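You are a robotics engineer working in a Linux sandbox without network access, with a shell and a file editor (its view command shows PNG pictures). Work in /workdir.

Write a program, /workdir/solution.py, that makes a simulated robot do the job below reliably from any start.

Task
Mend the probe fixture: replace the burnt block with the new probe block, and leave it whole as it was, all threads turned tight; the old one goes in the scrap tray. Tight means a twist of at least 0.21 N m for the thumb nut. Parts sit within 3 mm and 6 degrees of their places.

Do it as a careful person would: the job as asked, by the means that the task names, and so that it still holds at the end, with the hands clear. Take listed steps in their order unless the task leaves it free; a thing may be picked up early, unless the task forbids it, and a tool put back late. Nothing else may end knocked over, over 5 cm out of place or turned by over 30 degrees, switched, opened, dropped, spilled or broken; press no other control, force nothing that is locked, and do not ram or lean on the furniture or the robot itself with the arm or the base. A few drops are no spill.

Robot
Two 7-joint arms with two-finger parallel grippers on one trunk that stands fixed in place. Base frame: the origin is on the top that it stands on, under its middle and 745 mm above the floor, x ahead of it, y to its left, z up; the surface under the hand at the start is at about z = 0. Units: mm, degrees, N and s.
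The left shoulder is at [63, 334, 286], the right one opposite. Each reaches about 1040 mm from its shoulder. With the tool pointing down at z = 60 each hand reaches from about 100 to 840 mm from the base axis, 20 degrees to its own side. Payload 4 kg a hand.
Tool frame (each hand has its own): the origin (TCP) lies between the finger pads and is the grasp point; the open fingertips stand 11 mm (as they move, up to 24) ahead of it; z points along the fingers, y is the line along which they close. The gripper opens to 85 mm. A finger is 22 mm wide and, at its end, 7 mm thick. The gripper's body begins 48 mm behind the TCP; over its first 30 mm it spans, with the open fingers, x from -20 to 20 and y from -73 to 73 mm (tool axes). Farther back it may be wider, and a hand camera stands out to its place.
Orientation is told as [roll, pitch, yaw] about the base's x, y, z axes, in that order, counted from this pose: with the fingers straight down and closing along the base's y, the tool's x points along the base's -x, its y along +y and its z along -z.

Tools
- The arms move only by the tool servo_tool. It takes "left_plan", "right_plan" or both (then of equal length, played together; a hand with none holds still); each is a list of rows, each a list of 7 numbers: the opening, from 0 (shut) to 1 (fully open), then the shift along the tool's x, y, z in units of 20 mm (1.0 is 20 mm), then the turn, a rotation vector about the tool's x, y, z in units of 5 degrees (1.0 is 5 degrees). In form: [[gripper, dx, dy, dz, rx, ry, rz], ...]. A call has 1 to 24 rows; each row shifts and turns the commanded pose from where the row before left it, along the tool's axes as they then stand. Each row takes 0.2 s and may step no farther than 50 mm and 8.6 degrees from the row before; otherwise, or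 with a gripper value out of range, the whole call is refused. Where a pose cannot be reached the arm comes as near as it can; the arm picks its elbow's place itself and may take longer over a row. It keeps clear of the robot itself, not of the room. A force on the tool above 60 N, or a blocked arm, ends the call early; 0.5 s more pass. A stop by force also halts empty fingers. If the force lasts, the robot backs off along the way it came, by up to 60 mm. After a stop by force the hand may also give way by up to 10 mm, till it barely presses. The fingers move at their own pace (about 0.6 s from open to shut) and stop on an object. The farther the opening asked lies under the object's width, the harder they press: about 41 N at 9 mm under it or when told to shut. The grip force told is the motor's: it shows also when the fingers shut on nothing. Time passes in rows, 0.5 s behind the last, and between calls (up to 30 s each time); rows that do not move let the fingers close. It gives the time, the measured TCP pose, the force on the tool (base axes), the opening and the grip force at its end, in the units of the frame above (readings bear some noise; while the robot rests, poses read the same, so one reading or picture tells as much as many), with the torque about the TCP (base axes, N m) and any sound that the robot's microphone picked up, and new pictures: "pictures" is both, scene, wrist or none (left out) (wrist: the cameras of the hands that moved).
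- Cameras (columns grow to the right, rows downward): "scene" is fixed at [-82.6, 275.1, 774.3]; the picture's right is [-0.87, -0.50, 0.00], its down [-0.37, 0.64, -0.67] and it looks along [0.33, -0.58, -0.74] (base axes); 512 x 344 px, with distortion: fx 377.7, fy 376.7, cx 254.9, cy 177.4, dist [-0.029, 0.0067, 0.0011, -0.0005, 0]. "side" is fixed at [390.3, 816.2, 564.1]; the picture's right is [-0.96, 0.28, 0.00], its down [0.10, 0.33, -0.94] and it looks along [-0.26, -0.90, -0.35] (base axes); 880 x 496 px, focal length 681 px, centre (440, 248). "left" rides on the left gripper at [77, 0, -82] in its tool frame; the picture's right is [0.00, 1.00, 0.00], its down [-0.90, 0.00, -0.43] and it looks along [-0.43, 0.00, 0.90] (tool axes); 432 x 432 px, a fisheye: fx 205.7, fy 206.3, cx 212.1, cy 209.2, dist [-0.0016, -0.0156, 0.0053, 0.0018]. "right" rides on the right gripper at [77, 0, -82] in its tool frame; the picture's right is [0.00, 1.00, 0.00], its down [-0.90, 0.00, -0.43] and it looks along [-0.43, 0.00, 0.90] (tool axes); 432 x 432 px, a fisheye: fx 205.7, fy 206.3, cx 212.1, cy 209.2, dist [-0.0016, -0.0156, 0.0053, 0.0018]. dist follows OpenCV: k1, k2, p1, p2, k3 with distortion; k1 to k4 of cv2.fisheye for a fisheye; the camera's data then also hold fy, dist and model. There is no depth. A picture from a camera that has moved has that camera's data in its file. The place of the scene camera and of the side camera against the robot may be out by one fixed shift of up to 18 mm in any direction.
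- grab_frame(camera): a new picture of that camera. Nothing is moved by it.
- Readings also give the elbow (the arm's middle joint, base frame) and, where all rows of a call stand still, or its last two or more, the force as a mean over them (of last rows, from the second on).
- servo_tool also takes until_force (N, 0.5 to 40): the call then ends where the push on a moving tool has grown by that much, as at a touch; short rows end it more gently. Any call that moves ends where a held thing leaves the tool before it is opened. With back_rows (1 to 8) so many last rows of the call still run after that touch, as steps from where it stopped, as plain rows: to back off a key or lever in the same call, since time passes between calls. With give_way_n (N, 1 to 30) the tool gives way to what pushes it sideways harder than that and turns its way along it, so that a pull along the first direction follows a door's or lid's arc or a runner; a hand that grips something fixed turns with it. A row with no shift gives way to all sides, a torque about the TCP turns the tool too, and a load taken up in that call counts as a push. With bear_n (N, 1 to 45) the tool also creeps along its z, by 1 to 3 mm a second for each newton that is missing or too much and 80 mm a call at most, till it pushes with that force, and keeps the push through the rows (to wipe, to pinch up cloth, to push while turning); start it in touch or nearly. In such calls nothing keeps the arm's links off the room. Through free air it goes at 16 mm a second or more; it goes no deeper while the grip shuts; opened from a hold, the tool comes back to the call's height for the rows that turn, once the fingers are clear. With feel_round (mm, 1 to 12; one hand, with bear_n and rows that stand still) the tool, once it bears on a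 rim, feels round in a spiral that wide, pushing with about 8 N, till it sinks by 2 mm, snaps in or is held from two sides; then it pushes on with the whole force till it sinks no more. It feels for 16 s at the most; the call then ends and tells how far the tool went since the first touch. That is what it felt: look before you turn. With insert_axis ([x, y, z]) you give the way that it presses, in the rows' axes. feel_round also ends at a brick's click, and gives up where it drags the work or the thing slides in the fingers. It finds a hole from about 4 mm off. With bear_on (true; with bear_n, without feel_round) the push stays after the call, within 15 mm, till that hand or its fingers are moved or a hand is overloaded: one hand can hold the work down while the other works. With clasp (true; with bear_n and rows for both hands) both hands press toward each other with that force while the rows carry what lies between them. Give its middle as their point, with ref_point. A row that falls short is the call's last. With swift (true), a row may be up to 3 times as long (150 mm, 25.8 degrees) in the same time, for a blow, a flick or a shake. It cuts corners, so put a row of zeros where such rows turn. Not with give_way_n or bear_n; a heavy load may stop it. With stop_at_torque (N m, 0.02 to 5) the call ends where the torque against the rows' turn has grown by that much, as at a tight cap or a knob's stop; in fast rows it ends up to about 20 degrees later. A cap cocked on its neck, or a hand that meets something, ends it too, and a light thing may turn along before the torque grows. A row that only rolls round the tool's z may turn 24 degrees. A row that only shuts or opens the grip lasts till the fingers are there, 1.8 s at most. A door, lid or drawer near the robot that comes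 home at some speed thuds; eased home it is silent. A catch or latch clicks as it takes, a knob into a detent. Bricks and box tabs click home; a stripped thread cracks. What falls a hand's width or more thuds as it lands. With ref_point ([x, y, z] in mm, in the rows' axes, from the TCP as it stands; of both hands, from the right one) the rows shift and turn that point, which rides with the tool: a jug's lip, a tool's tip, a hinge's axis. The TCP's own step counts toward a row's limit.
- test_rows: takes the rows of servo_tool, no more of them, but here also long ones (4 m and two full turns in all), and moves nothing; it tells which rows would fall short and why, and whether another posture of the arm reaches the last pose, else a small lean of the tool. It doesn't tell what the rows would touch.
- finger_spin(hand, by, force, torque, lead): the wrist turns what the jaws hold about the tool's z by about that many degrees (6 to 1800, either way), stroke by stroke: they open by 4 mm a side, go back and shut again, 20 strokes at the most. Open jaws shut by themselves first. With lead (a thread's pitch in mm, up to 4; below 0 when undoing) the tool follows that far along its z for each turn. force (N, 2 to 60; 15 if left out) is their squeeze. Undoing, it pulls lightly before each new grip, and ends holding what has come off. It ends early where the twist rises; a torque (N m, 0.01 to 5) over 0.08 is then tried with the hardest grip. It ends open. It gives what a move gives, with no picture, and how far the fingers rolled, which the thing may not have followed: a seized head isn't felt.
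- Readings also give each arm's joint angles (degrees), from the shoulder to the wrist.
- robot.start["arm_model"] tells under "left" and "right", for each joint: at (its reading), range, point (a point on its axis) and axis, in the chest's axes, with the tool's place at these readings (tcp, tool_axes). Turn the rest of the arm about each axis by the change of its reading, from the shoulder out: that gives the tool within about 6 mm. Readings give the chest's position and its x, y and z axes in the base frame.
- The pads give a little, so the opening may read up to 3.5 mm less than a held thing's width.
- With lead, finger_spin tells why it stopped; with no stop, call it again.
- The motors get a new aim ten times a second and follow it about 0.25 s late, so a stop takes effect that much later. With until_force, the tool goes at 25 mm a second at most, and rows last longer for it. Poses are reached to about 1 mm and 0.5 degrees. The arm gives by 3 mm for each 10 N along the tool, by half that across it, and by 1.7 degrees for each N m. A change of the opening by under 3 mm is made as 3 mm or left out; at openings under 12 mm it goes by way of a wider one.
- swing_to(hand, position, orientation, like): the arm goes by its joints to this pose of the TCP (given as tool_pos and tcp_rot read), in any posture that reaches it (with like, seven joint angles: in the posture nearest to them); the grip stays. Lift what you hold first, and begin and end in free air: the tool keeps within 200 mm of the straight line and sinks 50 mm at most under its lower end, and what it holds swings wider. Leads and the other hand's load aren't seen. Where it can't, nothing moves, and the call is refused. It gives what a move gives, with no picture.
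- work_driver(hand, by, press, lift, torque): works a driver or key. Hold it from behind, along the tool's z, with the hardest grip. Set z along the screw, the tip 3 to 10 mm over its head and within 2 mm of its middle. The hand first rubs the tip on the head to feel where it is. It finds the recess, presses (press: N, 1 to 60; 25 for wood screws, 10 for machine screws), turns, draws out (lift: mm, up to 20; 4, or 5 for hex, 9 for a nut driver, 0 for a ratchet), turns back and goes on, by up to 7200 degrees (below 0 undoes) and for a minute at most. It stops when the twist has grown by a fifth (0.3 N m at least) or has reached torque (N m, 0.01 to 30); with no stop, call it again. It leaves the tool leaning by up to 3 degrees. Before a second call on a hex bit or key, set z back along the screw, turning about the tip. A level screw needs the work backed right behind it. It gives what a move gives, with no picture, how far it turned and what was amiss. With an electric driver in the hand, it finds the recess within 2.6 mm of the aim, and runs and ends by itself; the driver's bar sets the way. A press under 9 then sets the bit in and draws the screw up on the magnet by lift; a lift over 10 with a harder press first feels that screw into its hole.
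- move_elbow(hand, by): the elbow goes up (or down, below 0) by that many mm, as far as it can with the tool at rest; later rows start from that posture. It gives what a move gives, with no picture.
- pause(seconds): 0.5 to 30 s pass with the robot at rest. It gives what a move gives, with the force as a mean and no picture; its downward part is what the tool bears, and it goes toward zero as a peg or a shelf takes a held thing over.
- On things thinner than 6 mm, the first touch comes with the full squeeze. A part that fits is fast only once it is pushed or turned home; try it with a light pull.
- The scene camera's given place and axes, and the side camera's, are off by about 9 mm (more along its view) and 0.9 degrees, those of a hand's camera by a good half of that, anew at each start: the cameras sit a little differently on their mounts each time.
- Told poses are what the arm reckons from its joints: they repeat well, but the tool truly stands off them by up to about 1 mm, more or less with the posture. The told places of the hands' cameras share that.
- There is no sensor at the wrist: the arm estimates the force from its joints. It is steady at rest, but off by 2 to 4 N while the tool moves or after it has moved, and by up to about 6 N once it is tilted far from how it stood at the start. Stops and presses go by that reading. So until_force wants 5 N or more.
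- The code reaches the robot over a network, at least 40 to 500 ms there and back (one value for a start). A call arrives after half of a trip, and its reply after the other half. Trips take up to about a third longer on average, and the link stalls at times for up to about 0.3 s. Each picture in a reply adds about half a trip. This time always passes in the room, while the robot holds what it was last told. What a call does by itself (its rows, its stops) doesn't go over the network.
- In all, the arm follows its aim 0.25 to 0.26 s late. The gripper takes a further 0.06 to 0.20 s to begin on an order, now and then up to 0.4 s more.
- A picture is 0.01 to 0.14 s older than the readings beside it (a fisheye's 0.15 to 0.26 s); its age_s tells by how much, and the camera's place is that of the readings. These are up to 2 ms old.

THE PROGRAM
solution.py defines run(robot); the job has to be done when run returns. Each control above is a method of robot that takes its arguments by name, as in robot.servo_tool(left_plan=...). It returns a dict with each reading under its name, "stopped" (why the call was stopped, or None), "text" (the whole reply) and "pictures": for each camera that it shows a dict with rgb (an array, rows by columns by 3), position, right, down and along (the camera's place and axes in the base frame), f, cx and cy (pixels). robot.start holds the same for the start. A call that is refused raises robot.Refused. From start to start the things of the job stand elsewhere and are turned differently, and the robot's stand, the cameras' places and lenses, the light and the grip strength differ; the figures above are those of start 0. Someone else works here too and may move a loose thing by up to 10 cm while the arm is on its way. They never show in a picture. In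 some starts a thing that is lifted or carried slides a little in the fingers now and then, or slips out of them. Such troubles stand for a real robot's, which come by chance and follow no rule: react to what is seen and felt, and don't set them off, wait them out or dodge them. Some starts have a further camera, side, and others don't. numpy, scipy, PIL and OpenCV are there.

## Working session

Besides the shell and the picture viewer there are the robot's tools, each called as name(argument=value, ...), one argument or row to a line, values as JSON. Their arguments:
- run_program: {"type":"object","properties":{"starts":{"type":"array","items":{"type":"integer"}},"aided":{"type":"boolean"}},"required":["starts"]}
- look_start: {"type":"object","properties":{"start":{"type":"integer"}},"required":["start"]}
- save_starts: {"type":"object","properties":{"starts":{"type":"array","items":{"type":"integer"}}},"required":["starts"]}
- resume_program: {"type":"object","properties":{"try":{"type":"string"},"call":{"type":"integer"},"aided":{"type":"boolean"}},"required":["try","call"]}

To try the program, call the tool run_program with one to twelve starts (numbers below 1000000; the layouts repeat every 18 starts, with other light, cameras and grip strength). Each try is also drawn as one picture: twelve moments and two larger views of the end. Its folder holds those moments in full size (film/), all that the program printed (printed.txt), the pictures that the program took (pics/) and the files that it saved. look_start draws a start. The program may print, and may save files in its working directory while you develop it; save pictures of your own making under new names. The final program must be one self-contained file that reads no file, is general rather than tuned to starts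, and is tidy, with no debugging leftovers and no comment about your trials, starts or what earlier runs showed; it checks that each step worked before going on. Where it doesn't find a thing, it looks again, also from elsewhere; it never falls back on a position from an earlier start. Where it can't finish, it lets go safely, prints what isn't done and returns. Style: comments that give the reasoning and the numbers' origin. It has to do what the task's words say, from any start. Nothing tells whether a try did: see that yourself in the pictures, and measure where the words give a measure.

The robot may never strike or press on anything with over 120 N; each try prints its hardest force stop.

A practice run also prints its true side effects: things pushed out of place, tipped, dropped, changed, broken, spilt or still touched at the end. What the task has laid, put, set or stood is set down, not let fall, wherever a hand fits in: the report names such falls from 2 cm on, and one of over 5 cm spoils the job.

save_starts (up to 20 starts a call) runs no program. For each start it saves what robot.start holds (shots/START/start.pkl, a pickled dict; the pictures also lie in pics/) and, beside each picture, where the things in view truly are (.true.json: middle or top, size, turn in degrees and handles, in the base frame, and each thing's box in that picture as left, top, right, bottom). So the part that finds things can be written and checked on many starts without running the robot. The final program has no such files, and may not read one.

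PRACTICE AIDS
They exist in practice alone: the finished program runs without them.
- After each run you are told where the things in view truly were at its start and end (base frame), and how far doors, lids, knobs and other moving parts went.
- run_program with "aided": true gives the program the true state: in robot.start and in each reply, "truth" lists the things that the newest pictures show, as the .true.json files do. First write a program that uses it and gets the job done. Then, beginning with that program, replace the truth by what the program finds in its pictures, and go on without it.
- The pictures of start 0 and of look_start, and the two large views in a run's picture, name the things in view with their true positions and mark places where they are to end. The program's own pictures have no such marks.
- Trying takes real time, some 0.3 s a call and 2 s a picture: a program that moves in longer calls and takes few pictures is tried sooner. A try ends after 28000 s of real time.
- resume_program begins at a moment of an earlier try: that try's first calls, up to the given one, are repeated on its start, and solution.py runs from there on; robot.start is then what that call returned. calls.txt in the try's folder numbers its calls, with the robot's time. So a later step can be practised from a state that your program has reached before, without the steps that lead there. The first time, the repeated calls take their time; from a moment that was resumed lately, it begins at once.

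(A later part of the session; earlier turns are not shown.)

```bash
cd /workdir && cat src/p3_vision.py
```

```text
# ---------------------------------------------------------------------------------------------
# Seeing. Only the hand cameras are used: they come close, and their errors can be measured.

MAT = np.array([0.58, 1.0, 0.67])  # the mat's red, green and blue; pictures are balanced to it
MOUNT_SPREAD = [4, 4, 4, 0.5, 0.5, 0.5]  # the task gives 5 mm and half a degree for a hand camera
Edges = collections.namedtuple("Edges", "shape pixels normals found visible")


class View:
    """A fisheye picture from an arm's camera, balanced and sorted into colour classes."""

    def __init__(self, picture, arm):
        self.arm, self.lens, self.tool, self.width = arm, picture, arm.pose, arm.width
        axes = np.column_stack([picture[key] for key in ("right", "down", "along")])
        self.told = Pose(picture["position"], Rotation.from_matrix(axes).as_matrix())
        rgb = picture["rgb"].astype(np.float32) + 2
        smooth = cv2.GaussianBlur(rgb, (0, 0), 0.8)
        greenish = (smooth[..., 1] > 1.2 * smooth[..., ::2].max(-1)) & (smooth[..., 1] > 30)
        gain = MAT / (np.median(smooth[greenish], 0) if greenish.sum() > 500 else 100 * MAT)
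        self.rgb = (rgb * gain).astype(np.float32)
        r, g, b = np.moveaxis(np.log(smooth * gain), -1, 0)
        red, blue = r - g, b - g
        # Log ratios to green: mat -0.54 and -0.40, base -0.18 and 0.11, block 0.07 and -0.30,
        # plate 0.01 and -0.07, tray and nuts 0.21 and -1.2. The limits lie between them.
        self.classes = {"green": (red < -0.2) & (blue < -0.13) & (g > -1.3),
                        "blue": (red < -0.03) & (blue > -0.03) & (g > -0.7),
                        "cream": (red > -0.07) & (blue > -0.65) & (blue < -0.12) & (g > 0),
                        "white": (np.abs(red) < 0.12) & (blue > -0.2) & (g > 0.25),
                        "yellow": (red > -0.03) & (blue < -0.5) & (g > -0.8),
                        "pale": (np.abs(red) < 0.18) & (np.abs(blue + 0.1) < 0.18) & (g > -0.2)}
        rows, columns = np.indices(g.shape)
        self.clear = np.hypot(rows - g.shape[0] / 2, columns - g.shape[1] / 2) < 0.485 * g.shape[0]
        boxes = hand_boxes(self.width)
        for low, high in boxes[:2] + boxes[-6:]:
            self.clear &= ~self.cover(self.tool(box_points(low, high, 20)), 2)

    @property
    def camera(self):
        return self.told.nudged(self.arm.mount)

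    def project(self, points, camera=None):
        x, y, z = np.moveaxis((camera or self.camera).inverse()(points), -1, 0)
        radius = np.hypot(x, y) + 1e-9
        angle = np.arctan2(radius, z)
        bent = angle * np.polyval([*self.lens["dist"][::-1], 1], np.minimum(angle, 1.3) ** 2) / radius
        return np.stack([self.lens["cx"] + self.lens["f"] * x * bent, self.lens["cy"] + self.lens["fy"] * y * bent], -1)

    def cover(self, points, grow):
        """The pixels that a convex body hides, and so many more around them."""
        mask = np.zeros(self.rgb.shape[:2], np.uint8)
        cv2.fillConvexPoly(mask, cv2.convexHull(np.round(self.project(points)).astype(np.int32)), 1)
        return cv2.dilate(mask, cv2.getStructuringElement(cv2.MORPH_ELLIPSE, (2 * grow + 1,) * 2)) > 0

    @staticmethod
    def sample(image, pixels):
        columns, rows = np.moveaxis(pixels, -1, 0)
        return ndimage.map_coordinates(image.astype(np.float32), [rows, columns], order=1)

    def covers(self, bodies):
        """The pixels that these (shape, pose) bodies take up."""
        return functools.reduce(np.logical_or, [self.cover(pose(shape.hull), 2) for shape, pose in bodies], ~self.clear)


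def find_edges(view, shape, pose, search, contrast):
    """The shape's edges in a picture, within so many pixels of where the pose puts them.

    Gives for each of the shape's edge points the pixel found, the edge's normal there, whether it
    was found and whether it is in view.
    """
    points = shape.points
    pixels = view.project(pose(points))
    tangent = view.project(pose(points + 0.5 * np.cross(UP, shape.normals))) - pixels
    normal = tangent[:, ::-1] * [1, -1] / norm(tangent)[:, None]
    normal *= np.sign((normal * (view.project(pose(points + 0.5 * shape.normals)) - pixels)).sum(1))[:, None]
    steps = np.arange(-search - 1.5, search + 1.6, 0.5)
    line = pixels[:, None] + steps[:, None] * normal[:, None]
    profile = view.sample(view.rgb @ np.float32(contrast), line)
    drop = profile[:, :-4] - profile[:, 4:]  # over 2 pixels, about the blur of an edge
    steps = steps[2:-2]
    best = np.argmax((drop * np.exp(-(steps / search) ** 2))[:, 1:-1], 1) + 1
    before, peak, after = (drop[np.arange(len(best)), best + i] for i in (-1, 0, 1))
    offset = steps[best] + 0.25 * np.clip((after - before) / np.maximum(2 * peak - before - after, 1e-6), -2, 2)
    visible = view.sample(view.clear, pixels) > 0.9
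    found = visible & (peak > 0.1) & (np.abs(offset) < search)  # the mat's grain makes drops under 0.05
    return Edges(shape, pixels + offset[:, None] * normal, normal, found, visible)


def edge_errors(view, edges, pose, camera):
    """How many pixels the pose puts each edge that was found outside of where it was found."""
    return ((view.project(pose(edges.shape.points), camera) - edges.pixels) * edges.normals).sum(1)[edges.found]


def agreement(edges, errors):
    """The share of the edges in view that a fit explains.

    A box's long sides agree also when it is shifted along them, so its ends count apart.
    """
    shape = edges[0].shape
    visible, good = np.array([e.visible for e in edges]), np.array([e.found for e in edges])
    good[good] = np.abs(errors) < 1.2
    ends = np.abs(shape.normals[:, 0]) > 0.5
    groups = [ends | ~ends] if shape.disc else [ends, ~ends]
    return float(min(good[:, group].sum() / max(visible[:, group].sum(), 12) for group in groups))


def fit_pose(views, shape, pose, spread, searches=(6, 3, 2)):
    """Lays the shape's edges on those in the pictures.

    spread says how free each of the pose's six ways is. Gives the pose, and the share of the
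    edges in view that it explains.
    """
    fits = [fit_edges(views, shape, pose, spread, searches, contrast) for contrast in shape.contrasts]
    return max(fits, key=lambda fit: fit[1])


def fit_edges(views, shape, pose, spread, searches, contrast):
    cameras = [view.camera for view in views]
    # From close by a millimetre is more than a pixel, and the first search reaches as many of those.
    zoom = max(1, *(view.lens["f"] / norm(camera.p - pose.p) for view, camera in zip(views, cameras)))
    for search in (zoom * searches[0], *searches) if zoom > 1.2 else searches:
        edges = [find_edges(view, shape, pose, search, contrast) for view in views]

        def errors(x):  # the last parameter takes up a halo, which widens bright things in a picture
            placed = pose.nudged(x[:6])
            return np.concatenate([edge_errors(v, e, placed, c) + x[6] for v, e, c in zip(views, edges, cameras)])

        if sum(e.found.sum() for e in edges) < 12:
            return pose, 0.0
        x = robust_fit(errors, [*spread, 0.1], max(0.5, search / 5))
        agree = agreement(edges, errors(x))
        pose = pose.nudged(x[:6])
    return pose, agree


def match(view, shape, z, centre, radius, ignore=None, count=1):
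    """Likely level poses, best first, of a shape whose underside is at z and that lies on the mat.

    The picture is projected onto the plane of the shape's top. A place scores for the shape's
    colour inside its outline and for bare mat around it, which sets the real parts apart from
    their pictures on the white leaflet. The score is 1 at best.
    """
    cell = 1.5 if shape.disc else 3.0
    gap = 10 if shape is TRAY else 2  # the tray's tall side may show beyond its rim
    extent = int((radius + norm(shape.half) + gap + 10) / cell)
    span = np.arange(-extent, extent + 1) * cell
    plane = np.stack([*np.meshgrid(span + centre[0], span + centre[1], indexing="ij"),
                      np.full((len(span),) * 2, z + shape.height)], -1)
    pixels = view.project(plane)
    seen = view.sample(view.clear if ignore is None else view.clear & ~ignore, pixels)
    own, green = view.classes[shape.colour], view.classes["green"]
    if shape is not BASE and shape is not TRAY:  # glare bleaches the block's and the nuts' tops
        own = np.maximum(own, 0.6 * (view.classes["white"] | view.classes["cream"]))
    own, green = view.sample(own, pixels), view.sample(green, pixels)
    inside, around = np.float32(seen * (own - green - 0.5 * np.clip(1 - own - green, 0, 1))), np.float32(seen * (2 * green - 1 - own))
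    size = int((norm(shape.half) + gap + 10) / cell)
    local = np.stack([*np.meshgrid(*[np.arange(-size, size + 1) * cell] * 2, indexing="ij"), np.zeros((2 * size + 1,) * 2)], -1)
    yaws = [0] if shape.disc else np.arange(0, 180, 5)
    scores = []
    for yaw in yaws:
        d = shape.outside(local @ turn([0, 0, yaw]))
        # Only a band along the rim counts: the middle holds pins, a window or another part.
        body, ring = np.float32((d < -1) & (d > (-16 if shape is BASE else -10))), np.float32((d > gap) & (d < gap + 10))
        scores.append(cv2.matchTemplate(inside, body / body.sum(), cv2.TM_CCORR) * 0.6
                      + cv2.matchTemplate(around, ring / ring.sum(), cv2.TM_CCORR) * 0.4)
    scores, middles = np.array(scores), plane[size:-size, size:-size]
    best, found = scores.max(0), []
    for _ in range(count):
        at = np.unravel_index(np.argmax(best), best.shape)
        found.append((float(best[at]), flat(*middles[at][:2], z, yaws[np.argmax(scores[:, at[0], at[1]])])))
        best[norm(middles - middles[at]) < shape.size[1]] = -9
    return found


def locate(views, evidence, shape, centre):
    """The pose, at any height and lean, in which a shape best fills its colour in pictures from several sides.

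    evidence holds an image for each: 1 for the colour, -1 for any other and 0 where that tells
    nothing. Random poses near the centre are scored, and the best are varied less and less. Also
    gives how well the best one is filled, 1 at most.
    """
    random, lean = np.random.default_rng(0), 90 if shape.disc else 20
    tries = [*centre[:2], 40, 0, 0, 0] + random.uniform(-1, 1, (8000, 6)) * [50, 50, 36, lean, lean, 90]
    for jitter in (8, 6, 5, 4, 3, 2, 1.5, 1, 0.7, 0.5):
        R = Rotation.from_euler("xyz", tries[:, 3:], degrees=True).as_matrix()
        poses = Pose(tries[:, :3] - R[..., 2] * shape.height / 2, R)
        inner, outer = (np.mean([view.sample(cv2.GaussianBlur(image, (0, 0), 0.5 + jitter / 2), view.project(points)).mean(1)
                                 for view, image in zip(views, evidence)], 0) for points in (poses(shape.inner), poses(shape.outer)))
        sunk = np.maximum(-poses(shape.inner * [1, 1, 0])[..., 2].min(1), 0)
        order = np.argsort(sunk / 20 - inner + (0 if shape.disc else 0.5) * outer)[:40]
        steps = jitter * np.array([1, 1, 1, 1, 1, 1] if not shape.disc else [0.5, 0.5, 0.5, 3, 3, 3])
        tries = np.vstack([tries[order], np.repeat(tries[order], 25, 0) + steps * random.normal(size=(1000, 6))])
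    return Pose(poses.p[order[0]], R[order[0]]), float(inner[order[0]])


def measure(view, shape, pose, searches=(6, 3, 2)):
    """The pose of a level shape whose height is known, and the share of its edges that agree.

    Its size in the picture is left free, so that an error in the camera's place doesn't pull at its
    ends. From close by that size tells the error along the view, and the arm's camera is corrected.
    """
    fitted, agree = fit_pose([view], shape, pose, [8, 8, 3, 0, 0, 8], searches)
    ray = fitted(shape.height * UP) - view.camera.p
    slide = ray * (pose.p[2] - fitted.p[2]) / ray[2]
    if agree > 0.7 and shape in (BASE, BLOCK, PLATE) and norm(ray) < 190 and norm(slide) < 8:
        view.arm.mount[:3] += 0.6 * slide @ view.camera.R
        debug("depth", np.round(slide[2], 1))
    return fitted.moved(slide), agree


def calibrate(views, fixture, doubt):
    """The fixture's pose, from the outline of its base in one camera's pictures from several sides.

    The camera's mounting error turns with the hand while the base stays, so the same fit finds that
    error too; it is kept in the arm. doubt is how far the pose given may be out. Also gives the share
    of the edges that agree.
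    """
    poses = [fit_pose([view], BASE, match(view, BASE, 0, fixture.p, 25)[0][1], [8, 8, 8, 1, 1, 3])[0] for view in views]
    poses = [pose.spun(180) if abs(wrap(pose.yaw - fixture.yaw)) > 90 else pose for pose in poses]
    for scale in (3.0, 0.5, 0.4):
        edges = [find_edges(view, BASE, pose, 2.5, BASE.contrasts[0]) for view, pose in zip(views, poses)]

        def errors(x):
            return np.concatenate([edge_errors(view, e, fixture.nudged(x[:6]), view.told.nudged(x[7:])) + x[6]
                                   for view, e in zip(views, edges)])

        x = robust_fit(errors, [doubt, doubt, 0, 0, 0, doubt / 4, 0.3, *MOUNT_SPREAD], scale, rounds=8)
        poses = [fixture.nudged(x[:6])] * len(views)
        views[0].arm.mount = x[7:]
    return poses[0], agreement(edges, errors(x))
```

```bash
cd /workdir && cat src/p4_room.py src/p5_arm.py
```

```text
# ---------------------------------------------------------------------------------------------
# The room: where the mat is bare, and how high things stand.

class Room:
    """A height map of the bench, made from where pictures show the mat and where they never do."""

    CELL = 4.0
    TALLEST = 280.0  # the leaflet is 265 high
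    SLOPE = 2.9      # it is a tent that leans away from the robot, up 265 in 96

    def __init__(self, shoulders):
        self.cells = np.stack(np.meshgrid(np.arange(-160, 760, self.CELL), np.arange(-1000, 1000, self.CELL), 0,
                                          indexing="ij"), -1)[:, :, 0]
        x, y = self.cells[..., 0], self.cells[..., 1]
        self.seen, self.pale = np.zeros(x.shape, bool), np.zeros(x.shape, bool)
        # The robot's mast with foot and bracket, and its arms' bases, each with 5 mm to spare.
        self.robot = np.where((x < 72) & (np.abs(y) < 40), 126.0, np.where(np.hypot(x, y) < 57, 95.0, 0.0))
        self.robot[(x < 15) & (np.abs(y) < 28)] = 700
        for shoulder in shoulders:
            self.robot[norm(self.cells[..., :2] - shoulder[:2]) < 55] = 220
        self.fixed = self.bare = self.openness = self.walls = None

    def distance(self, shape, pose):
        return shape.outside(flat(*pose.p, pose.yaw).inverse()(self.cells))

    def take_in(self, view, bodies):
        """Adds a picture. bodies are the (shape, pose) of known things, which hide only mat."""
        labels, _ = ndimage.label(view.classes["green"])
        mat = (labels > 0) & (np.bincount(labels.ravel())[labels] > 300)  # green specks may be print
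        for shape, pose in bodies:
            mat |= view.cover(pose(shape.hull), 4) & ~view.classes["pale"]
            self.seen |= self.distance(shape, pose) < 6
        pixels = view.project(self.cells)
        self.seen |= view.sample(mat & view.clear, pixels) > 0.9
        self.pale |= view.sample(view.classes["pale"] & view.clear, pixels) > 0.9

        x, y = self.cells[..., 0], self.cells[..., 1]
        xs, ys = x[self.seen.sum(1) > 20, 0], y[0, self.seen.sum(0) > 20]
        if len(xs) == 0 or len(ys) == 0:
            return
        self.walls = (ys.min(), ys.max())  # walls stand right behind the mat's far edge and ends
        inside = (x <= xs.max()) & (y >= ys.min()) & (y <= ys.max())
        hidden = ndimage.binary_opening(~self.seen, np.ones((3, 3))) & (x > xs.min())
        # Mat shows under the tent's ends, so all that lies behind a large hidden patch counts as
        # covered, widening by a cell in three for a leaflet that stands askew. Nearer than 160
        # the mat is hidden by the robot itself, or by something low.
        large = ndimage.binary_opening(hidden & inside & (x > 160), np.ones((8, 8)))
        large = ndimage.binary_dilation(large, iterations=4, mask=hidden)
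        depth = np.zeros(x.shape)
        for row in range(1, len(depth)):
            before = ndimage.maximum_filter1d(depth[row - 1], 3 if row % 3 == 0 else 1)
            depth[row] = np.where((before > 0) | large[row], before + self.CELL, 0)
        top = np.maximum(np.minimum(self.SLOPE * depth, self.TALLEST), 45.0 * hidden)
        carton = large & ~ndimage.binary_dilation(self.pale, iterations=4)  # 100 high, with upright sides
        top = np.where(inside, np.maximum(top, 105.0 * carton), 2000.0)
        self.fixed = ndimage.maximum_filter(top, 5)
        self.bare = (self.fixed == 0) & (self.robot == 0) & (x > xs.min() + 25)  # well off the bench's edge
        self.openness = ndimage.distance_transform_edt((self.fixed < 60) & (self.robot == 0) & (x > xs.min())) * self.CELL

    def heights(self, bodies):
        """Height maps for a hand and for what it holds, with these things, each 4 mm larger than it is.

        The robot keeps its hands off its own body, but doesn't see what they hold.
        """
        heights = self.fixed.copy()
        for shape, pose in bodies:
            d = self.distance(shape, pose)
            solid = (d < 4) & (d > -TRAY_WALL - 4) if shape is TRAY else d < 4
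            heights[solid] = np.maximum(heights[solid], pose(shape.hull)[:, 2].max() + 4)
        return heights, np.maximum(heights, self.robot)

    def leeway(self, bodies):
        """For each cell, how far the bare mat reaches around it."""
        bare = self.bare.copy()
        for shape, pose in bodies:
            bare &= self.distance(shape, pose) > 0
        return ndimage.distance_transform_edt(bare) * self.CELL

    def read(self, grid, points):
        index = np.round((points[..., :2] - self.cells[0, 0, :2]) / self.CELL).astype(int)
        return grid[np.clip(index[..., 0], 0, grid.shape[0] - 1), np.clip(index[..., 1], 0, grid.shape[1] - 1)]

    def clearance(self, heights, load, pose):
        """How far a load is above the height maps. It is the hand's points and those of what it holds."""
        placed = [pose(points) for points in load]
        return np.min([(points[..., 2] - self.read(grid, points)).min(-1) for grid, points in zip(heights, placed)], 0)


# ---------------------------------------------------------------------------------------------
# Moving an arm.

UPPER_ARM, FOREARM, WRIST = 420.8, 314.4, 309.5  # from the arm model; the last is wrist to TCP
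FULL_OPENING = 85.0
CAMERA = np.array([77.0, 0.0, -82.0])  # in tool axes


class Trouble(Exception):
    """A step did not work out. It may be tried again."""


class Link:
    """Calls the robot's controls and keeps the newest readings."""

    def __init__(self, robot):
        self.robot, self.readings = robot, dict(robot.start)

    def __call__(self, control, **arguments):
        try:
            reply = getattr(self.robot, control)(**arguments)
        except self.robot.Refused as refusal:
            raise Trouble(f"{control} was refused: {refusal}") from None
        self.readings.update(reply)
        return reply


def between(start, keys, step, angle):
    """Poses along the way through the keys, at most a step and an angle apart."""
    poses = []
    for key in keys:
        distance, rotation = start.gap(key)
        count = max(1, int(np.ceil(max(distance / step, rotation / angle))))
        poses += [start.toward(key, i / count) for i in range(1, count + 1)]
        start = key
    return poses


class Arm:
    def __init__(self, link, name):
        self.link, self.name, self.side = link, name, 1 if name == "left" else -1
        self.shoulder = np.add(link.readings["chest position"], link.readings["arm_model"][name]["point"][1])
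        self.mount = np.zeros(6)  # the camera's true place against its told one
        self.calibrated = False
        self.aim = self.pose      # the commanded pose, from which rows count
        self.opening = FULL_OPENING
        self.parked = False

    def reading(self, key):
        return self.link.readings[f"{self.name}_{key}"]

    @property
    def pose(self):
        return Pose(self.reading("tool_pos"), Rotation.from_euler("xyz", self.reading("tcp_rot"), degrees=True).as_matrix() @ DOWN)

    @property
    def width(self):
        return self.reading("grip_width")

    def wrist(self, pose):
        return pose.p - WRIST * pose.R[..., 2] - self.shoulder

    def twist(self, pose):
        """About the last joint's angle: zero with the camera pointing away from the shoulder."""
        return wrap(pose.yaw - bearing(self.wrist(pose)))

    def heading(self, pose):
        """The tool's yaw, counted so that a turn between two never takes the last joint through its stop."""
        return bearing(self.wrist(pose)) + self.twist(pose)

    def berth(self, pose):
        """How far the hand is from where the robot stops it for its own body.

        With its camera the hand is about a circle 22 off its axis, whose middle test_rows keeps 130
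        from an arm's base, 95 from an upper arm and 78 from the mast's foot.
        """
        middle, z = (pose.p + 22 * pose.R[..., 0] - 100 * pose.R[..., 2])[..., :2], pose.p[..., 2]
        to_arm = norm(np.abs(middle) - np.abs(self.shoulder[:2])) - np.where(z < 250, 130, 95)
        return np.minimum(to_arm, norm(middle) - np.where(z < 100, 78, 0))

    def strain(self, pose):
        """Small where the arm is at ease, infinite where it can't be.

        The elbow's range lets the wrist be 254 to 722 from the shoulder. The last joint ends at
        175 degrees, of which 25 are left for the elbow's swing. The berth is only an estimate, so
        8 less may be tried.
        """
        stretch, twist, berth = (norm(self.wrist(pose)) - 488) / 234, self.twist(pose) / 150, self.berth(pose)
        strain = 3 * stretch ** 8 + 2 * twist ** 4 + np.maximum(3 - berth, 0) / 6
        return np.where((berth > -8) & (np.abs(stretch) <= 1) & (np.abs(twist) <= 1), strain, np.inf)[()]

    def arc(self, start, goal):
        """Keys of the straight way from pose to pose, a quarter turn apart at most."""
        heading = self.heading(start)
        if abs(self.twist(start)) > 155:  # near the stop, the forearm tells on which side of it the joint is
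            forearm = bearing(self.shoulder + self.wrist(start) - self.reading("elbow"))
            heading = forearm + wrap(start.yaw - forearm)
        yaw = self.heading(goal) - heading
        count = int(abs(yaw) / 90) + 1
        return [start.toward(goal.spun(-yaw), i / count).spun(yaw * i / count) for i in range(1, count + 1)]

    def rows(self, poses):
        steps = [a.inverse() @ b for a, b in zip([self.aim, *poses], poses)]
        return [[self.opening / FULL_OPENING, *(step.p / 20).tolist(), *(turn_of(step.R) / 5).tolist()] for step in steps]

    def still(self, count=1):
        return [[self.opening / FULL_OPENING, 0, 0, 0, 0, 0, 0]] * count

    def obstacle(self, keys):
        """Asks the robot: the index of the first of these poses that it can't get to, or None."""
        moves = [i for i, before in enumerate([self.aim, *keys[:-1]]) if max(before.gap(keys[i])) > 0.1]
        text = self.link("test_rows", **{f"{self.name}_plan": self.rows([keys[i] for i in moves])})["text"] if moves else ""
        short = re.search(r"row (\d+)", text)
        return moves[int(short[1]) - 1] if short else None

    def play(self, rows, **options):
        """Runs rows and gives the reason if they were stopped."""
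        self.parked = False
        for batch in (rows[i:i + 24] for i in range(0, len(rows), 24)):
            stopped = self.link("servo_tool", **{f"{self.name}_plan": batch}, **options)["stopped"]
            for row in batch:
                self.aim = self.aim.nudged(np.multiply(row[1:], [20, 20, 20, 5, 5, 5]))
            distance, angle = self.aim.gap(self.pose)
            if stopped or distance > 12 or angle > 4:  # the robot then commands the pose that it reached
                self.aim = self.pose
                return stopped or "the arm fell short"
        return None

    def follow(self, keys):
        """Goes through free air, in rows a tenth under the robot's limit of 50 mm and 8.6 degrees.

        The commanded pose isn't told, and half a degree of error in it makes 4 mm over a long way.
        So its estimate is drawn toward the pose reached, and a miss is made up for.
        """
        for way in (keys, keys[-1:], keys[-1:]):
            stopped = self.play(self.rows(between(self.aim, way, 45, 7.8)) + self.still())
            if stopped:
                raise Trouble(stopped)
            self.aim = self.aim.toward(self.pose, 0.25)
            if self.pose.gap(keys[-1])[0] < 2:
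                return
            self.aim = Pose(self.pose.p, self.aim.R)
        raise Trouble("the arm fell short")

    def feel_to(self, goal, force):
        """Moves slowly to a pose. True if a touch of this force ended it sooner."""
        stopped = self.play(self.rows(between(self.aim, [goal], 4, 8)), until_force=force)
        if stopped and "as much as was asked" not in stopped:
            raise Trouble(stopped)
        return bool(stopped)

    def press(self, **options):
        """Bears down with 8 N, as deep as that takes the tool."""
        self.play(self.still(4), bear_n=8, **options)
        self.aim = self.pose

    def grip(self, opening):
        self.opening = float(np.clip(opening, 0, FULL_OPENING))
        self.play(self.still(2))

    def roll(self, angle, rise=0.0, step=23.5):
        """Rows that turn a downward tool anticlockwise as seen from above, and raise it."""
        count = max(1, int(np.ceil(abs(angle) / step)))
        return [[self.opening / FULL_OPENING, 0, 0, -rise / count / 20, 0, 0, -angle / count / 5]] * count

    def look(self):
        return View(self.link("grab_frame", camera=self.name)["pictures"][self.name], self)

    def park(self, wall):
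        """Leans the upper arm back by 18 degrees and holds the hand high and to the side.

        That lets the other hand work right next to this arm's base. The forearm swings out as
        far as keeps the hand, 100 in radius, 70 from the wall.
        """
        swing = np.degrees(np.arcsin(np.clip((abs(wall - self.shoulder[1]) - 170) / FOREARM, 0, 0.65)))
        elbow = self.shoulder + turn([0, -18, 0]) @ (UPPER_ARM * UP)
        wrist = elbow + turn([0, 0, self.side * swing]) @ turn([0, -20, 0]) @ [FOREARM, 0, 0]
        reply = self.link("swing_to", hand=self.name, position=(wrist - WRIST * UP).tolist(),
                          orientation=[0.0, 0.0, float(wrap(self.side * swing + 180))],
                          like=[0.0, -18.0, float(swing), 88.0, 0.0, 110.0, 0.0])
        self.aim, self.parked = self.pose, True
        if reply["stopped"]:
            raise Trouble(reply["stopped"])


class Roadmap:
    """Ways from one pose to another through a coarse grid of poses. Low and short ones come first."""

    def __init__(self, arm, room, heights, load, start, goal):
        self.arm, self.room, self.heights, self.load = arm, room, heights, load
        ends, low = (start, goal), min(start.p[2], goal.p[2])
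        nodes = [end.moved(rise * UP) for rise in (0, 20, 45, 80, 130, 200) for end in ends]
        columns = len(nodes)
        ys, twists = [end.p[1] for end in ends], [arm.twist(end) for end in ends]
        grid = itertools.product(range(110, 351, 60), np.arange(min(ys) - 140, max(ys) + 141, 70))
        for place in [start.p[:2], goal.p[:2], *grid]:
            for end, twist in zip(ends * 2, [*twists, np.mean(twists) - 45, np.mean(twists) + 45]):
                pose = Pose([*place, low], end.R).spun(bearing(place - arm.shoulder[:2]) + twist - end.yaw)
                lowest = low + max(10 - room.clearance(heights, load, pose), 0)
                # 135 clears the fixture with a part in the hand, and 345 the leaflet.
                nodes += [pose.at_height(z) for z in sorted({lowest, max(lowest, 135), max(lowest, 345)})]
        self.berth = min(4, arm.berth(start), arm.berth(goal)) - 1
        usable = self.reachable(Pose.stack(nodes))
        self.nodes = [node for i, node in enumerate(nodes) if usable[i] or i < columns]
        nodes = Pose.stack(self.nodes)
        length, headings = norm(nodes.p[:, None] - nodes.p), arm.heading(nodes)
        height = (nodes.p[:, None, 2] + nodes.p[:, 2]) / 2 - low
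        self.cost = 40 + length * (1 + height / 300) + 0.7 * np.abs(headings[:, None] - headings)
        if len(load) > 1:  # a part is best carried low and over bare mat, where a fall does least harm
            space = ndimage.distance_transform_edt(heights[1] == 0) * room.CELL
            risk = np.clip(1 - space / (norm(load[1][:, :2]).max() + 20), 0, 1)
            under = [room.read(risk, share * nodes.p[:, None] + (1 - share) * nodes.p) for share in (0.1, 0.3, 0.5, 0.7, 0.9)]
            self.cost += length * (height / 75 + 3 * np.mean(under, 0))
        length[:columns, :columns] = 0
        self.cost[length > 300] = np.inf
        self.to_goal = csgraph.dijkstra(self.cost, indices=1)
        self.clear = {(0, i) for i in range(2, columns, 2)}  # straight up is clear from wherever the hand is

    def reachable(self, poses):
        return (self.arm.strain(poses) < np.inf) & (self.arm.berth(poses) > self.berth)

    def passable(self, i, j):
        keys = [self.nodes[i], *self.arm.arc(self.nodes[i], self.nodes[j])]
        for a, b in zip(keys, keys[1:]):
            count = int(max(np.divide(a.gap(b), (10, 6)))) + 1
            way = a.toward(b, np.arange(1, count + 1) / count)
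            if not self.reachable(way).all() or self.room.clearance(self.heights, self.load, way).min() < 5:
                return False
        return True

    def search(self):
        """The legs of a way as pairs of nodes, or None. It is A*, checking a leg only when it is needed."""
        spent, came_from = {0: 0.0}, {}
        for _ in range(1500):
            done = list(spent)
            total = np.array(list(spent.values()))[:, None] + self.cost[done] + 1.3 * self.to_goal
            total[:, done] = np.inf
            row, j = np.unravel_index(np.argmin(total), total.shape)
            i = done[row]
            if total[row, j] == np.inf:
                break
            if (i, j) in self.clear or self.passable(i, j):
                self.clear.add((i, j))
                spent[j], came_from[j] = spent[i] + self.cost[i, j], i
            else:
                self.cost[i, j] = np.inf
            if 1 in spent:
                legs = [(came_from[1], 1)]
                while legs[0][0] != 0:
                    legs.insert(0, (came_from[legs[0][0]], legs[0][0]))
                return legs
        return None

    def way(self, before=(), then=()):
        """Keys of a way that the robot confirms, also with the keys before it and those after it; or None."""
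        for _ in range(8):
            legs = self.search()
            if legs is None:
                break
            arcs = [self.arm.arc(self.nodes[i], self.nodes[j]) for i, j in legs]
            # The arm lags and would cut a corner, so it rests there for a row.
            keys, owners = zip(*[(key, leg) for leg, arc in zip(legs, arcs) for key in [*arc, arc[-1]]][:-1])
            short = self.arm.obstacle([*before, *keys, *then])
            if short is None:
                return list(keys)
            if not 0 <= short - len(before) < len(keys):
                break
            i, j = owners[short - len(before)]
            self.cost[i if j == 1 else slice(None), j] = np.inf
        return None
```

```bash
cd /workdir && cat src/p6_bench.py
```

```text
# ---------------------------------------------------------------------------------------------
# What is on the bench, how to get a hand somewhere, and how to find things.

class Bench:
    def __init__(self, robot):
        self.link = Link(robot)
        self.arms = [Arm(self.link, "left"), Arm(self.link, "right")]
        self.room = Room([arm.shoulder for arm in self.arms])
        self.fixture = self.active = None
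        self.base_views = []  # pictures of the fixture that serve to calibrate the cameras
        self.nuts = [Thing("thumb nut", NUT, "fixture") for _ in range(2)]
        self.nuts[0].stud, self.nuts[1].stud = -STUD_X, STUD_X
        self.plate = Thing("guide plate", PLATE, "fixture")
        self.burnt = Thing("burnt block", BLOCK, "tray")
        self.fresh = Thing("probe block", BLOCK, "fixture")
        self.tray = Thing("scrap tray", TRAY)
        self.things = [*self.nuts, self.plate, self.burnt, self.fresh, self.tray]

    def seat(self, thing):
        return self.fixture @ Pose([thing.stud, 0, SEAT[thing.shape]])

    def bodies(self, but=None):
        """Shape and pose of all that is known to stand on the bench."""
        bodies = [(thing.shape, thing.pose) for thing in self.things if thing is not but and thing.place not in (None, "hand")]
        if self.fixture:
            bodies += [(BASE, self.fixture), (PEDESTAL, self.fixture)]
            bodies += [(STUD, self.fixture @ Pose([x, 0, 0])) for x in (-STUD_X, STUD_X)]
        return bodies

    @property
    def held(self):
        return next((thing for thing in self.things if thing.place == "hand"), None)

    def load(self, arm):
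        if self.held and arm is self.active:
            return load_of(self.held.shape, self.held.grip)
        return [hand_points(round(arm.opening))]

    # -- Getting about

    def above(self, pose, load, heights, least=25):
        """The pose raised till the load is 10 above the height maps."""
        return pose.moved(max(least, 10 - self.room.clearance(heights, load, pose)) * UP)

    def route(self, arm, goal, then=()):
        """Keys of a way to a pose from which the arm can go on through the others, or None."""
        return Roadmap(arm, self.room, self.room.heights(self.bodies()), self.load(arm), arm.aim, goal).way(then=then)

    def lookout(self, arm):
        """A pose before the arm's own shoulder that is higher than anything on the bench."""
        return hand_down(290, arm.side * 300, 370, 0)

    def retire(self, arm):
        keys = self.route(arm, self.lookout(arm))
        if keys is None:
            raise Trouble(f"the {arm.name} arm finds no way back")
        arm.follow(keys)

    def use(self, arm):
        """Only one arm works at a time; the other is parked."""
        for other in self.arms:
            if other is not arm and not other.parked:
                self.retire(other)
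                other.park(self.room.walls[other.side > 0])
        self.active = arm

    def move_fixture(self, pose):
        """Corrects the fixture's pose, and with it that of the parts on it."""
        for thing in self.things:
            if thing.place in ("fixture", "stud"):
                thing.pose = pose @ self.fixture.inverse() @ thing.pose
        self.fixture = pose

    # -- Looking

    def look(self, arm):
        view = arm.look()
        if self.held:
            view.clear &= ~view.cover((view.tool @ self.held.grip.inverse())(self.held.shape.hull), 4)
        return view

    def watch(self, arm, point, distance, count=1):
        """Pictures of a point from about this distance, each from another side, as far as the hand gets there."""
        offsets = range(-210, 211, 70)
        poses = [hand_down(point[0] + x, point[1] + y, z, yaw) for x in offsets for y in offsets
                 for z in distance - np.array([130, 85, 40]) for yaw in range(0, 360, 30)]
        stack = Pose.stack(poses)
        x, y, z = (np.einsum("nij,ni->nj", stack.R, point - stack.p) - CAMERA).T
        # The camera sees well from 35 degrees toward the fingers to 20 away from them.
        cost = (((np.degrees(np.arctan2(x, z)) + 10) / 25) ** 2 + (np.degrees(np.arctan2(y, z)) / 35) ** 2
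                + ((norm(np.c_[x, y, z]) - distance) / 70) ** 2 + arm.strain(stack))
        heights, views = self.room.heights(self.bodies()), []
        for _ in range(count + 4):
            order = np.argsort(cost + np.abs(arm.twist(stack) - arm.twist(arm.aim)) / 400)
            best = next((i for i in order[cost[order] < 7] if self.room.clearance(heights, self.load(arm), poses[i]) > 12), None)
            if best is None or len(views) == count:
                break
            keys = self.route(arm, poses[best])
            alike = np.exp(-(wrap(stack.yaw - poses[best].yaw) / 50) ** 2)
            cost += 5 * alike * (1 if keys else norm(stack.p - poses[best].p) < 100)
            if keys:
                arm.follow(keys)
                views.append(self.look(arm))
        return views

    def calibrate(self, arm):
        """Measures the arm's camera against the fixture, once."""
        if not arm.calibrated:
            known = any(other.calibrated for other in self.arms)
            self.base_views += self.watch(arm, self.fixture.p, 230, 3 if known else 4)
            views = [view for view in self.base_views if view.arm is arm]
            fixture, agree = calibrate(views, self.fixture, 0.1 if known else 30) if views else (None, 0)
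            debug("calibrated", arm.name, len(views), round(agree, 2), np.round(arm.mount, 1), fixture and np.round(fixture.p, 1))
            if len(views) < 3 - known or agree < 0.55:
                raise Trouble("the fixture can't be measured well enough")
            self.move_fixture(fixture)
            arm.calibrated = True

    def spot(self, thing, view, centre, radius):
        """How sure the picture shows the thing on the mat near a centre, and its pose; None if it doesn't."""
        guesses = match(view, thing.shape, 0, centre, radius, view.covers(self.bodies(but=thing)), count=3)
        fits = [(score, *measure(view, thing.shape, guess)) for score, guess in guesses if score > 0.3]
        return max([(score + agree, pose) for score, pose, agree in fits if agree > 0.45], key=first, default=None)

    def note(self, thing, pose, place):
        """Records a pose, turned as near to the one before as the thing's symmetry allows."""
        if thing.pose is not None:
            turned = wrap(thing.pose.yaw - pose.yaw)
            pose = pose @ flat(0, 0, 0, turned if thing.shape.disc else turned - wrap(turned, 180))
        thing.pose, thing.place = pose, place

    def find(self, thing, views):
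        """Looks all over the mat in these pictures. True if the thing is in one of them."""
        sights = [self.spot(thing, view, view.camera.p, min(1.6 * view.camera.p[2], 600)) for view in views]
        if any(sights):
            self.note(thing, max(filter(None, sights), key=first)[1], "mat")
        return any(sights)

    def gone(self, thing, view):
        """Whether the picture shows mat where the thing should be."""
        pixels = view.project(thing.pose(thing.shape.inner))
        seen = view.sample(~view.covers(self.bodies(but=thing)), pixels) > 0.9
        return seen.mean() > 0.4 and view.sample(view.classes["green"], pixels[seen]).mean() > 0.5

    def review(self, view):
        """Keeps track of things that someone has moved, which is by 100 mm at most."""
        for thing in self.things:
            if thing.place == "mat" and norm(thing.pose.p - view.camera.p) < 450 and self.gone(thing, view):
                if sight := self.spot(thing, view, thing.pose.p, 140):
                    debug("review", thing.name, np.round(thing.pose.p), np.round(sight[1].p))
                    self.note(thing, sight[1], "mat")
        self.room.take_in(view, self.bodies())

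    def remeasure(self, thing, view):
        """Measures a loose thing from close by. False if it isn't where it was."""
        before, astray = thing.pose, thing.place == "astray"
        pose, agree = fit_pose([view], thing.shape, before, [2, 2, 1, 1, 1, 2]) if astray else measure(view, thing.shape, before)
        debug("remeasure", thing.name, round(agree, 2), np.round(before.gap(pose), 1))
        if agree > 0.6:
            self.note(thing, pose, thing.place)
        elif astray and not self.gone(thing, view):  # its edges don't show against a pale part
            return True
        elif sight := self.spot(thing, view, before.p, 140):
            self.note(thing, sight[1], "mat")
        else:
            thing.place = None
            return False
        distance, angle = before.gap(thing.pose)
        return distance < 14 and angle < 8

    def remeasure_fixture(self, view):
        """The arm errs by up to 1 mm with its posture, so the base is measured anew from each."""
        pose, agree = measure(view, BASE, self.fixture, (3, 2))
        debug("fixture", round(agree, 2), np.round(self.fixture.gap(pose), 1))
        if agree > 0.5 and norm(pose.p - self.fixture.p) < 4:
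            self.move_fixture(pose)

    # -- Finding a part that has fallen

    def evidence(self, thing, view):
        """1 where a picture has the thing's colour and -1 where not; 0 at the hand and at others of that colour."""
        alike = view.covers([body for body in self.bodies(but=thing) if body[0].colour == thing.shape.colour])
        return np.float32(~alike) * np.where(view.classes[thing.shape.colour], 1, -1).astype(np.float32)

    def strangers(self, thing, view):
        """Middles of the patches in the thing's colour that are neither print nor a known thing, largest first."""
        pixels = view.project(self.room.cells + 15 * UP)
        patches = (view.sample(self.evidence(thing, view), pixels) > 0) & (self.room.fixed == 0)
        labels, _ = ndimage.label(ndimage.binary_dilation(patches))
        areas = np.bincount(labels[patches], minlength=1) * self.room.CELL ** 2
        return [self.room.cells[patches & (labels == i)].mean(0) for i in np.argsort(-areas)[:3]
                if areas[i] > 0.2 * np.prod(thing.shape.size[:2])]

    def is_burnt(self, view, pose):
        """The scorch leaves a block's middle a third as bright as its ends, and grey; a shadow leaves it cream."""
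        middle, ends = (np.median([view.sample(view.rgb[..., i], view.project(pose([[x, y, BLOCK.height] for x in xs for y in ys])))
                                   for i in (1, 2)], 1) for xs, ys in (((-20, -10, 0, 10, 20), (-11, 11)), ((-52, -45, 45, 52), (-15, 15))))
        return middle[0] / ends[0] - 1.5 * np.log(middle[1] / middle[0] / 0.78) < 0.5

    def examine(self, thing, views, centre):
        """Works out from several sides how the thing lies near a centre. False if it isn't there."""
        shape = thing.shape
        pose, filled = locate(views, [self.evidence(thing, view) for view in views], shape, centre)
        debug("locate", thing.name, np.round(pose.p, 1), round(pose.yaw), round(pose.tilt), round(filled, 2))
        if shape.disc and 60 < pose.tilt < 120:  # on its rim it has no bright top to go by
            if filled > 0.6:
                self.note(thing, pose, "astray")
            return filled > 0.6
        if pose.tilt > 90:
            pose = pose @ Pose(shape.height * UP, turn([180, 0, 0]))
        pose, agree = fit_pose(views, shape, pose, [4, 4, 4, 3, 3, 4])
        debug("fitted", np.round(pose.p, 1), round(pose.yaw), round(pose.tilt, 1), round(agree, 2))
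        if filled < 0.3 or agree < 0.45:
            return False
        if shape is BLOCK and (np.mean([self.is_burnt(view, pose) for view in views]) > 0.5) != (thing is self.burnt):
            return False
        self.note(thing, pose, "astray")
        if pose.tilt < (10 if shape.disc else 3):
            off_seat, angle = self.seat(thing).gap(pose)
            if thing.home == "tray" and self.in_tray(pose):
                thing.place = "tray"
            elif pose.p[2] < 4:
                self.note(thing, flat(*pose.p[:2], 0, pose.yaw), "mat")
            elif not shape.disc and off_seat < 2.5 and abs(wrap(angle, 180)) < 3:
                self.note(thing, self.seat(thing), "fixture")
        return True

    def in_tray(self, pose):
        return pose.p[2] < TRAY_FLOOR + 4 and TRAY.outside(self.tray.pose.inverse()(pose.p)) < 0

    def search(self, thing):
        """Looks for a lost thing from above, first where it was and then all along the bench."""
        thing.place, examined = None, []
        last = (thing.pose or self.fixture).p * [1, 1, 0]
        posts = [np.array([x, y, 0]) for x in (120, 300) for y in self.fixture.p[1] + np.arange(-450, 451, 180)]
        posts = [(last, 300)] + [(post, 380) for post in sorted([last, *posts], key=lambda post: norm(post - last))]
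        for arm in [self.active] + [arm for arm in self.arms if arm is not self.active and not self.held]:
            self.use(arm)
            self.calibrate(arm)
            for view in itertools.chain.from_iterable(self.watch(arm, *post) for post in posts):
                if thing is self.tray or thing.pose is None:  # it can't have fallen
                    if self.find(thing, [view]):
                        return
                    continue
                for centre in self.strangers(thing, view):
                    if all(norm(centre - other) > 30 for other in examined):
                        views = self.watch(arm, centre, 240, 3)
                        examined += [centre] * (len(views) == 3)
                        if views and self.examine(thing, views + [view] * (len(views) < 3), centre):
                            return
        raise Trouble(f"the {thing.name} is nowhere to be seen")

    def find_fixture(self, views):
        sights = []
        for view in views:
            score, guess = match(view, BASE, 0, view.camera.p, 600)[0]
            pose, agree = measure(view, BASE, guess)
            if score > 0.4 and agree > 0.5:
                sights.append((score + agree, pose, view))
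        if sights:
            self.fixture = max(sights, key=first)[1]
        return [view for _, _, view in sights]

    def survey(self):
        """Finds the fixture, the new block and the tray, maps the bench and calibrates the cameras."""
        views = [View(self.link.readings["pictures"][arm.name], arm) for arm in self.arms
                 if arm.name in self.link.readings["pictures"]]
        for arm in self.arms:
            # A hand may start lower than the leaflet's ridge, so it first rises as far as it can.
            out = norm(arm.wrist(arm.aim)[:2])
            top = np.sqrt(max(720 ** 2 - out ** 2, 0)) + arm.shoulder[2] - WRIST
            raised = arm.aim.at_height(max(arm.aim.p[2], min(top, 350)))
            arm.follow([raised, raised] + arm.arc(raised, self.lookout(arm)))
            views.append(arm.look())
        self.find_fixture(views[-2:])
        for arm, y in itertools.product(self.arms, (100, 450)):
            if self.fixture is None:
                arm.follow(arm.arc(arm.aim, hand_down(290, arm.side * y, 370, 0)))
                views.append(arm.look())
                self.find_fixture(views[-1:])
                arm.follow(arm.arc(arm.aim, self.lookout(arm)))
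        if self.fixture is None:
            raise Trouble("the fixture is nowhere to be seen")
        for view in views:
            self.room.take_in(view, self.bodies())

        # An arm next to the fixture can't fold far enough to stand on it; the other one begins.
        arm = min(self.arms, key=lambda arm: max(abs(norm(self.seat(nut).p[:2] - arm.shoulder[:2]) - 488) for nut in self.nuts))
        self.use(arm)
        views = views[-2:] + self.watch(arm, self.fixture.p, 400)
        self.base_views = self.find_fixture(views)
        for thing in (*self.nuts, self.plate, self.burnt):
            thing.pose, thing.place = self.seat(thing), "fixture"
        for thing in (self.fresh, self.tray):
            self.find(thing, views)
        for view in views:
            self.room.take_in(view, self.bodies())
        self.calibrate(arm)
        for thing in (self.fresh, self.tray):
            if not self.find(thing, views + self.base_views[-4:]):
                self.search(thing)
        for view in self.base_views:
            self.room.take_in(view, self.bodies())
```

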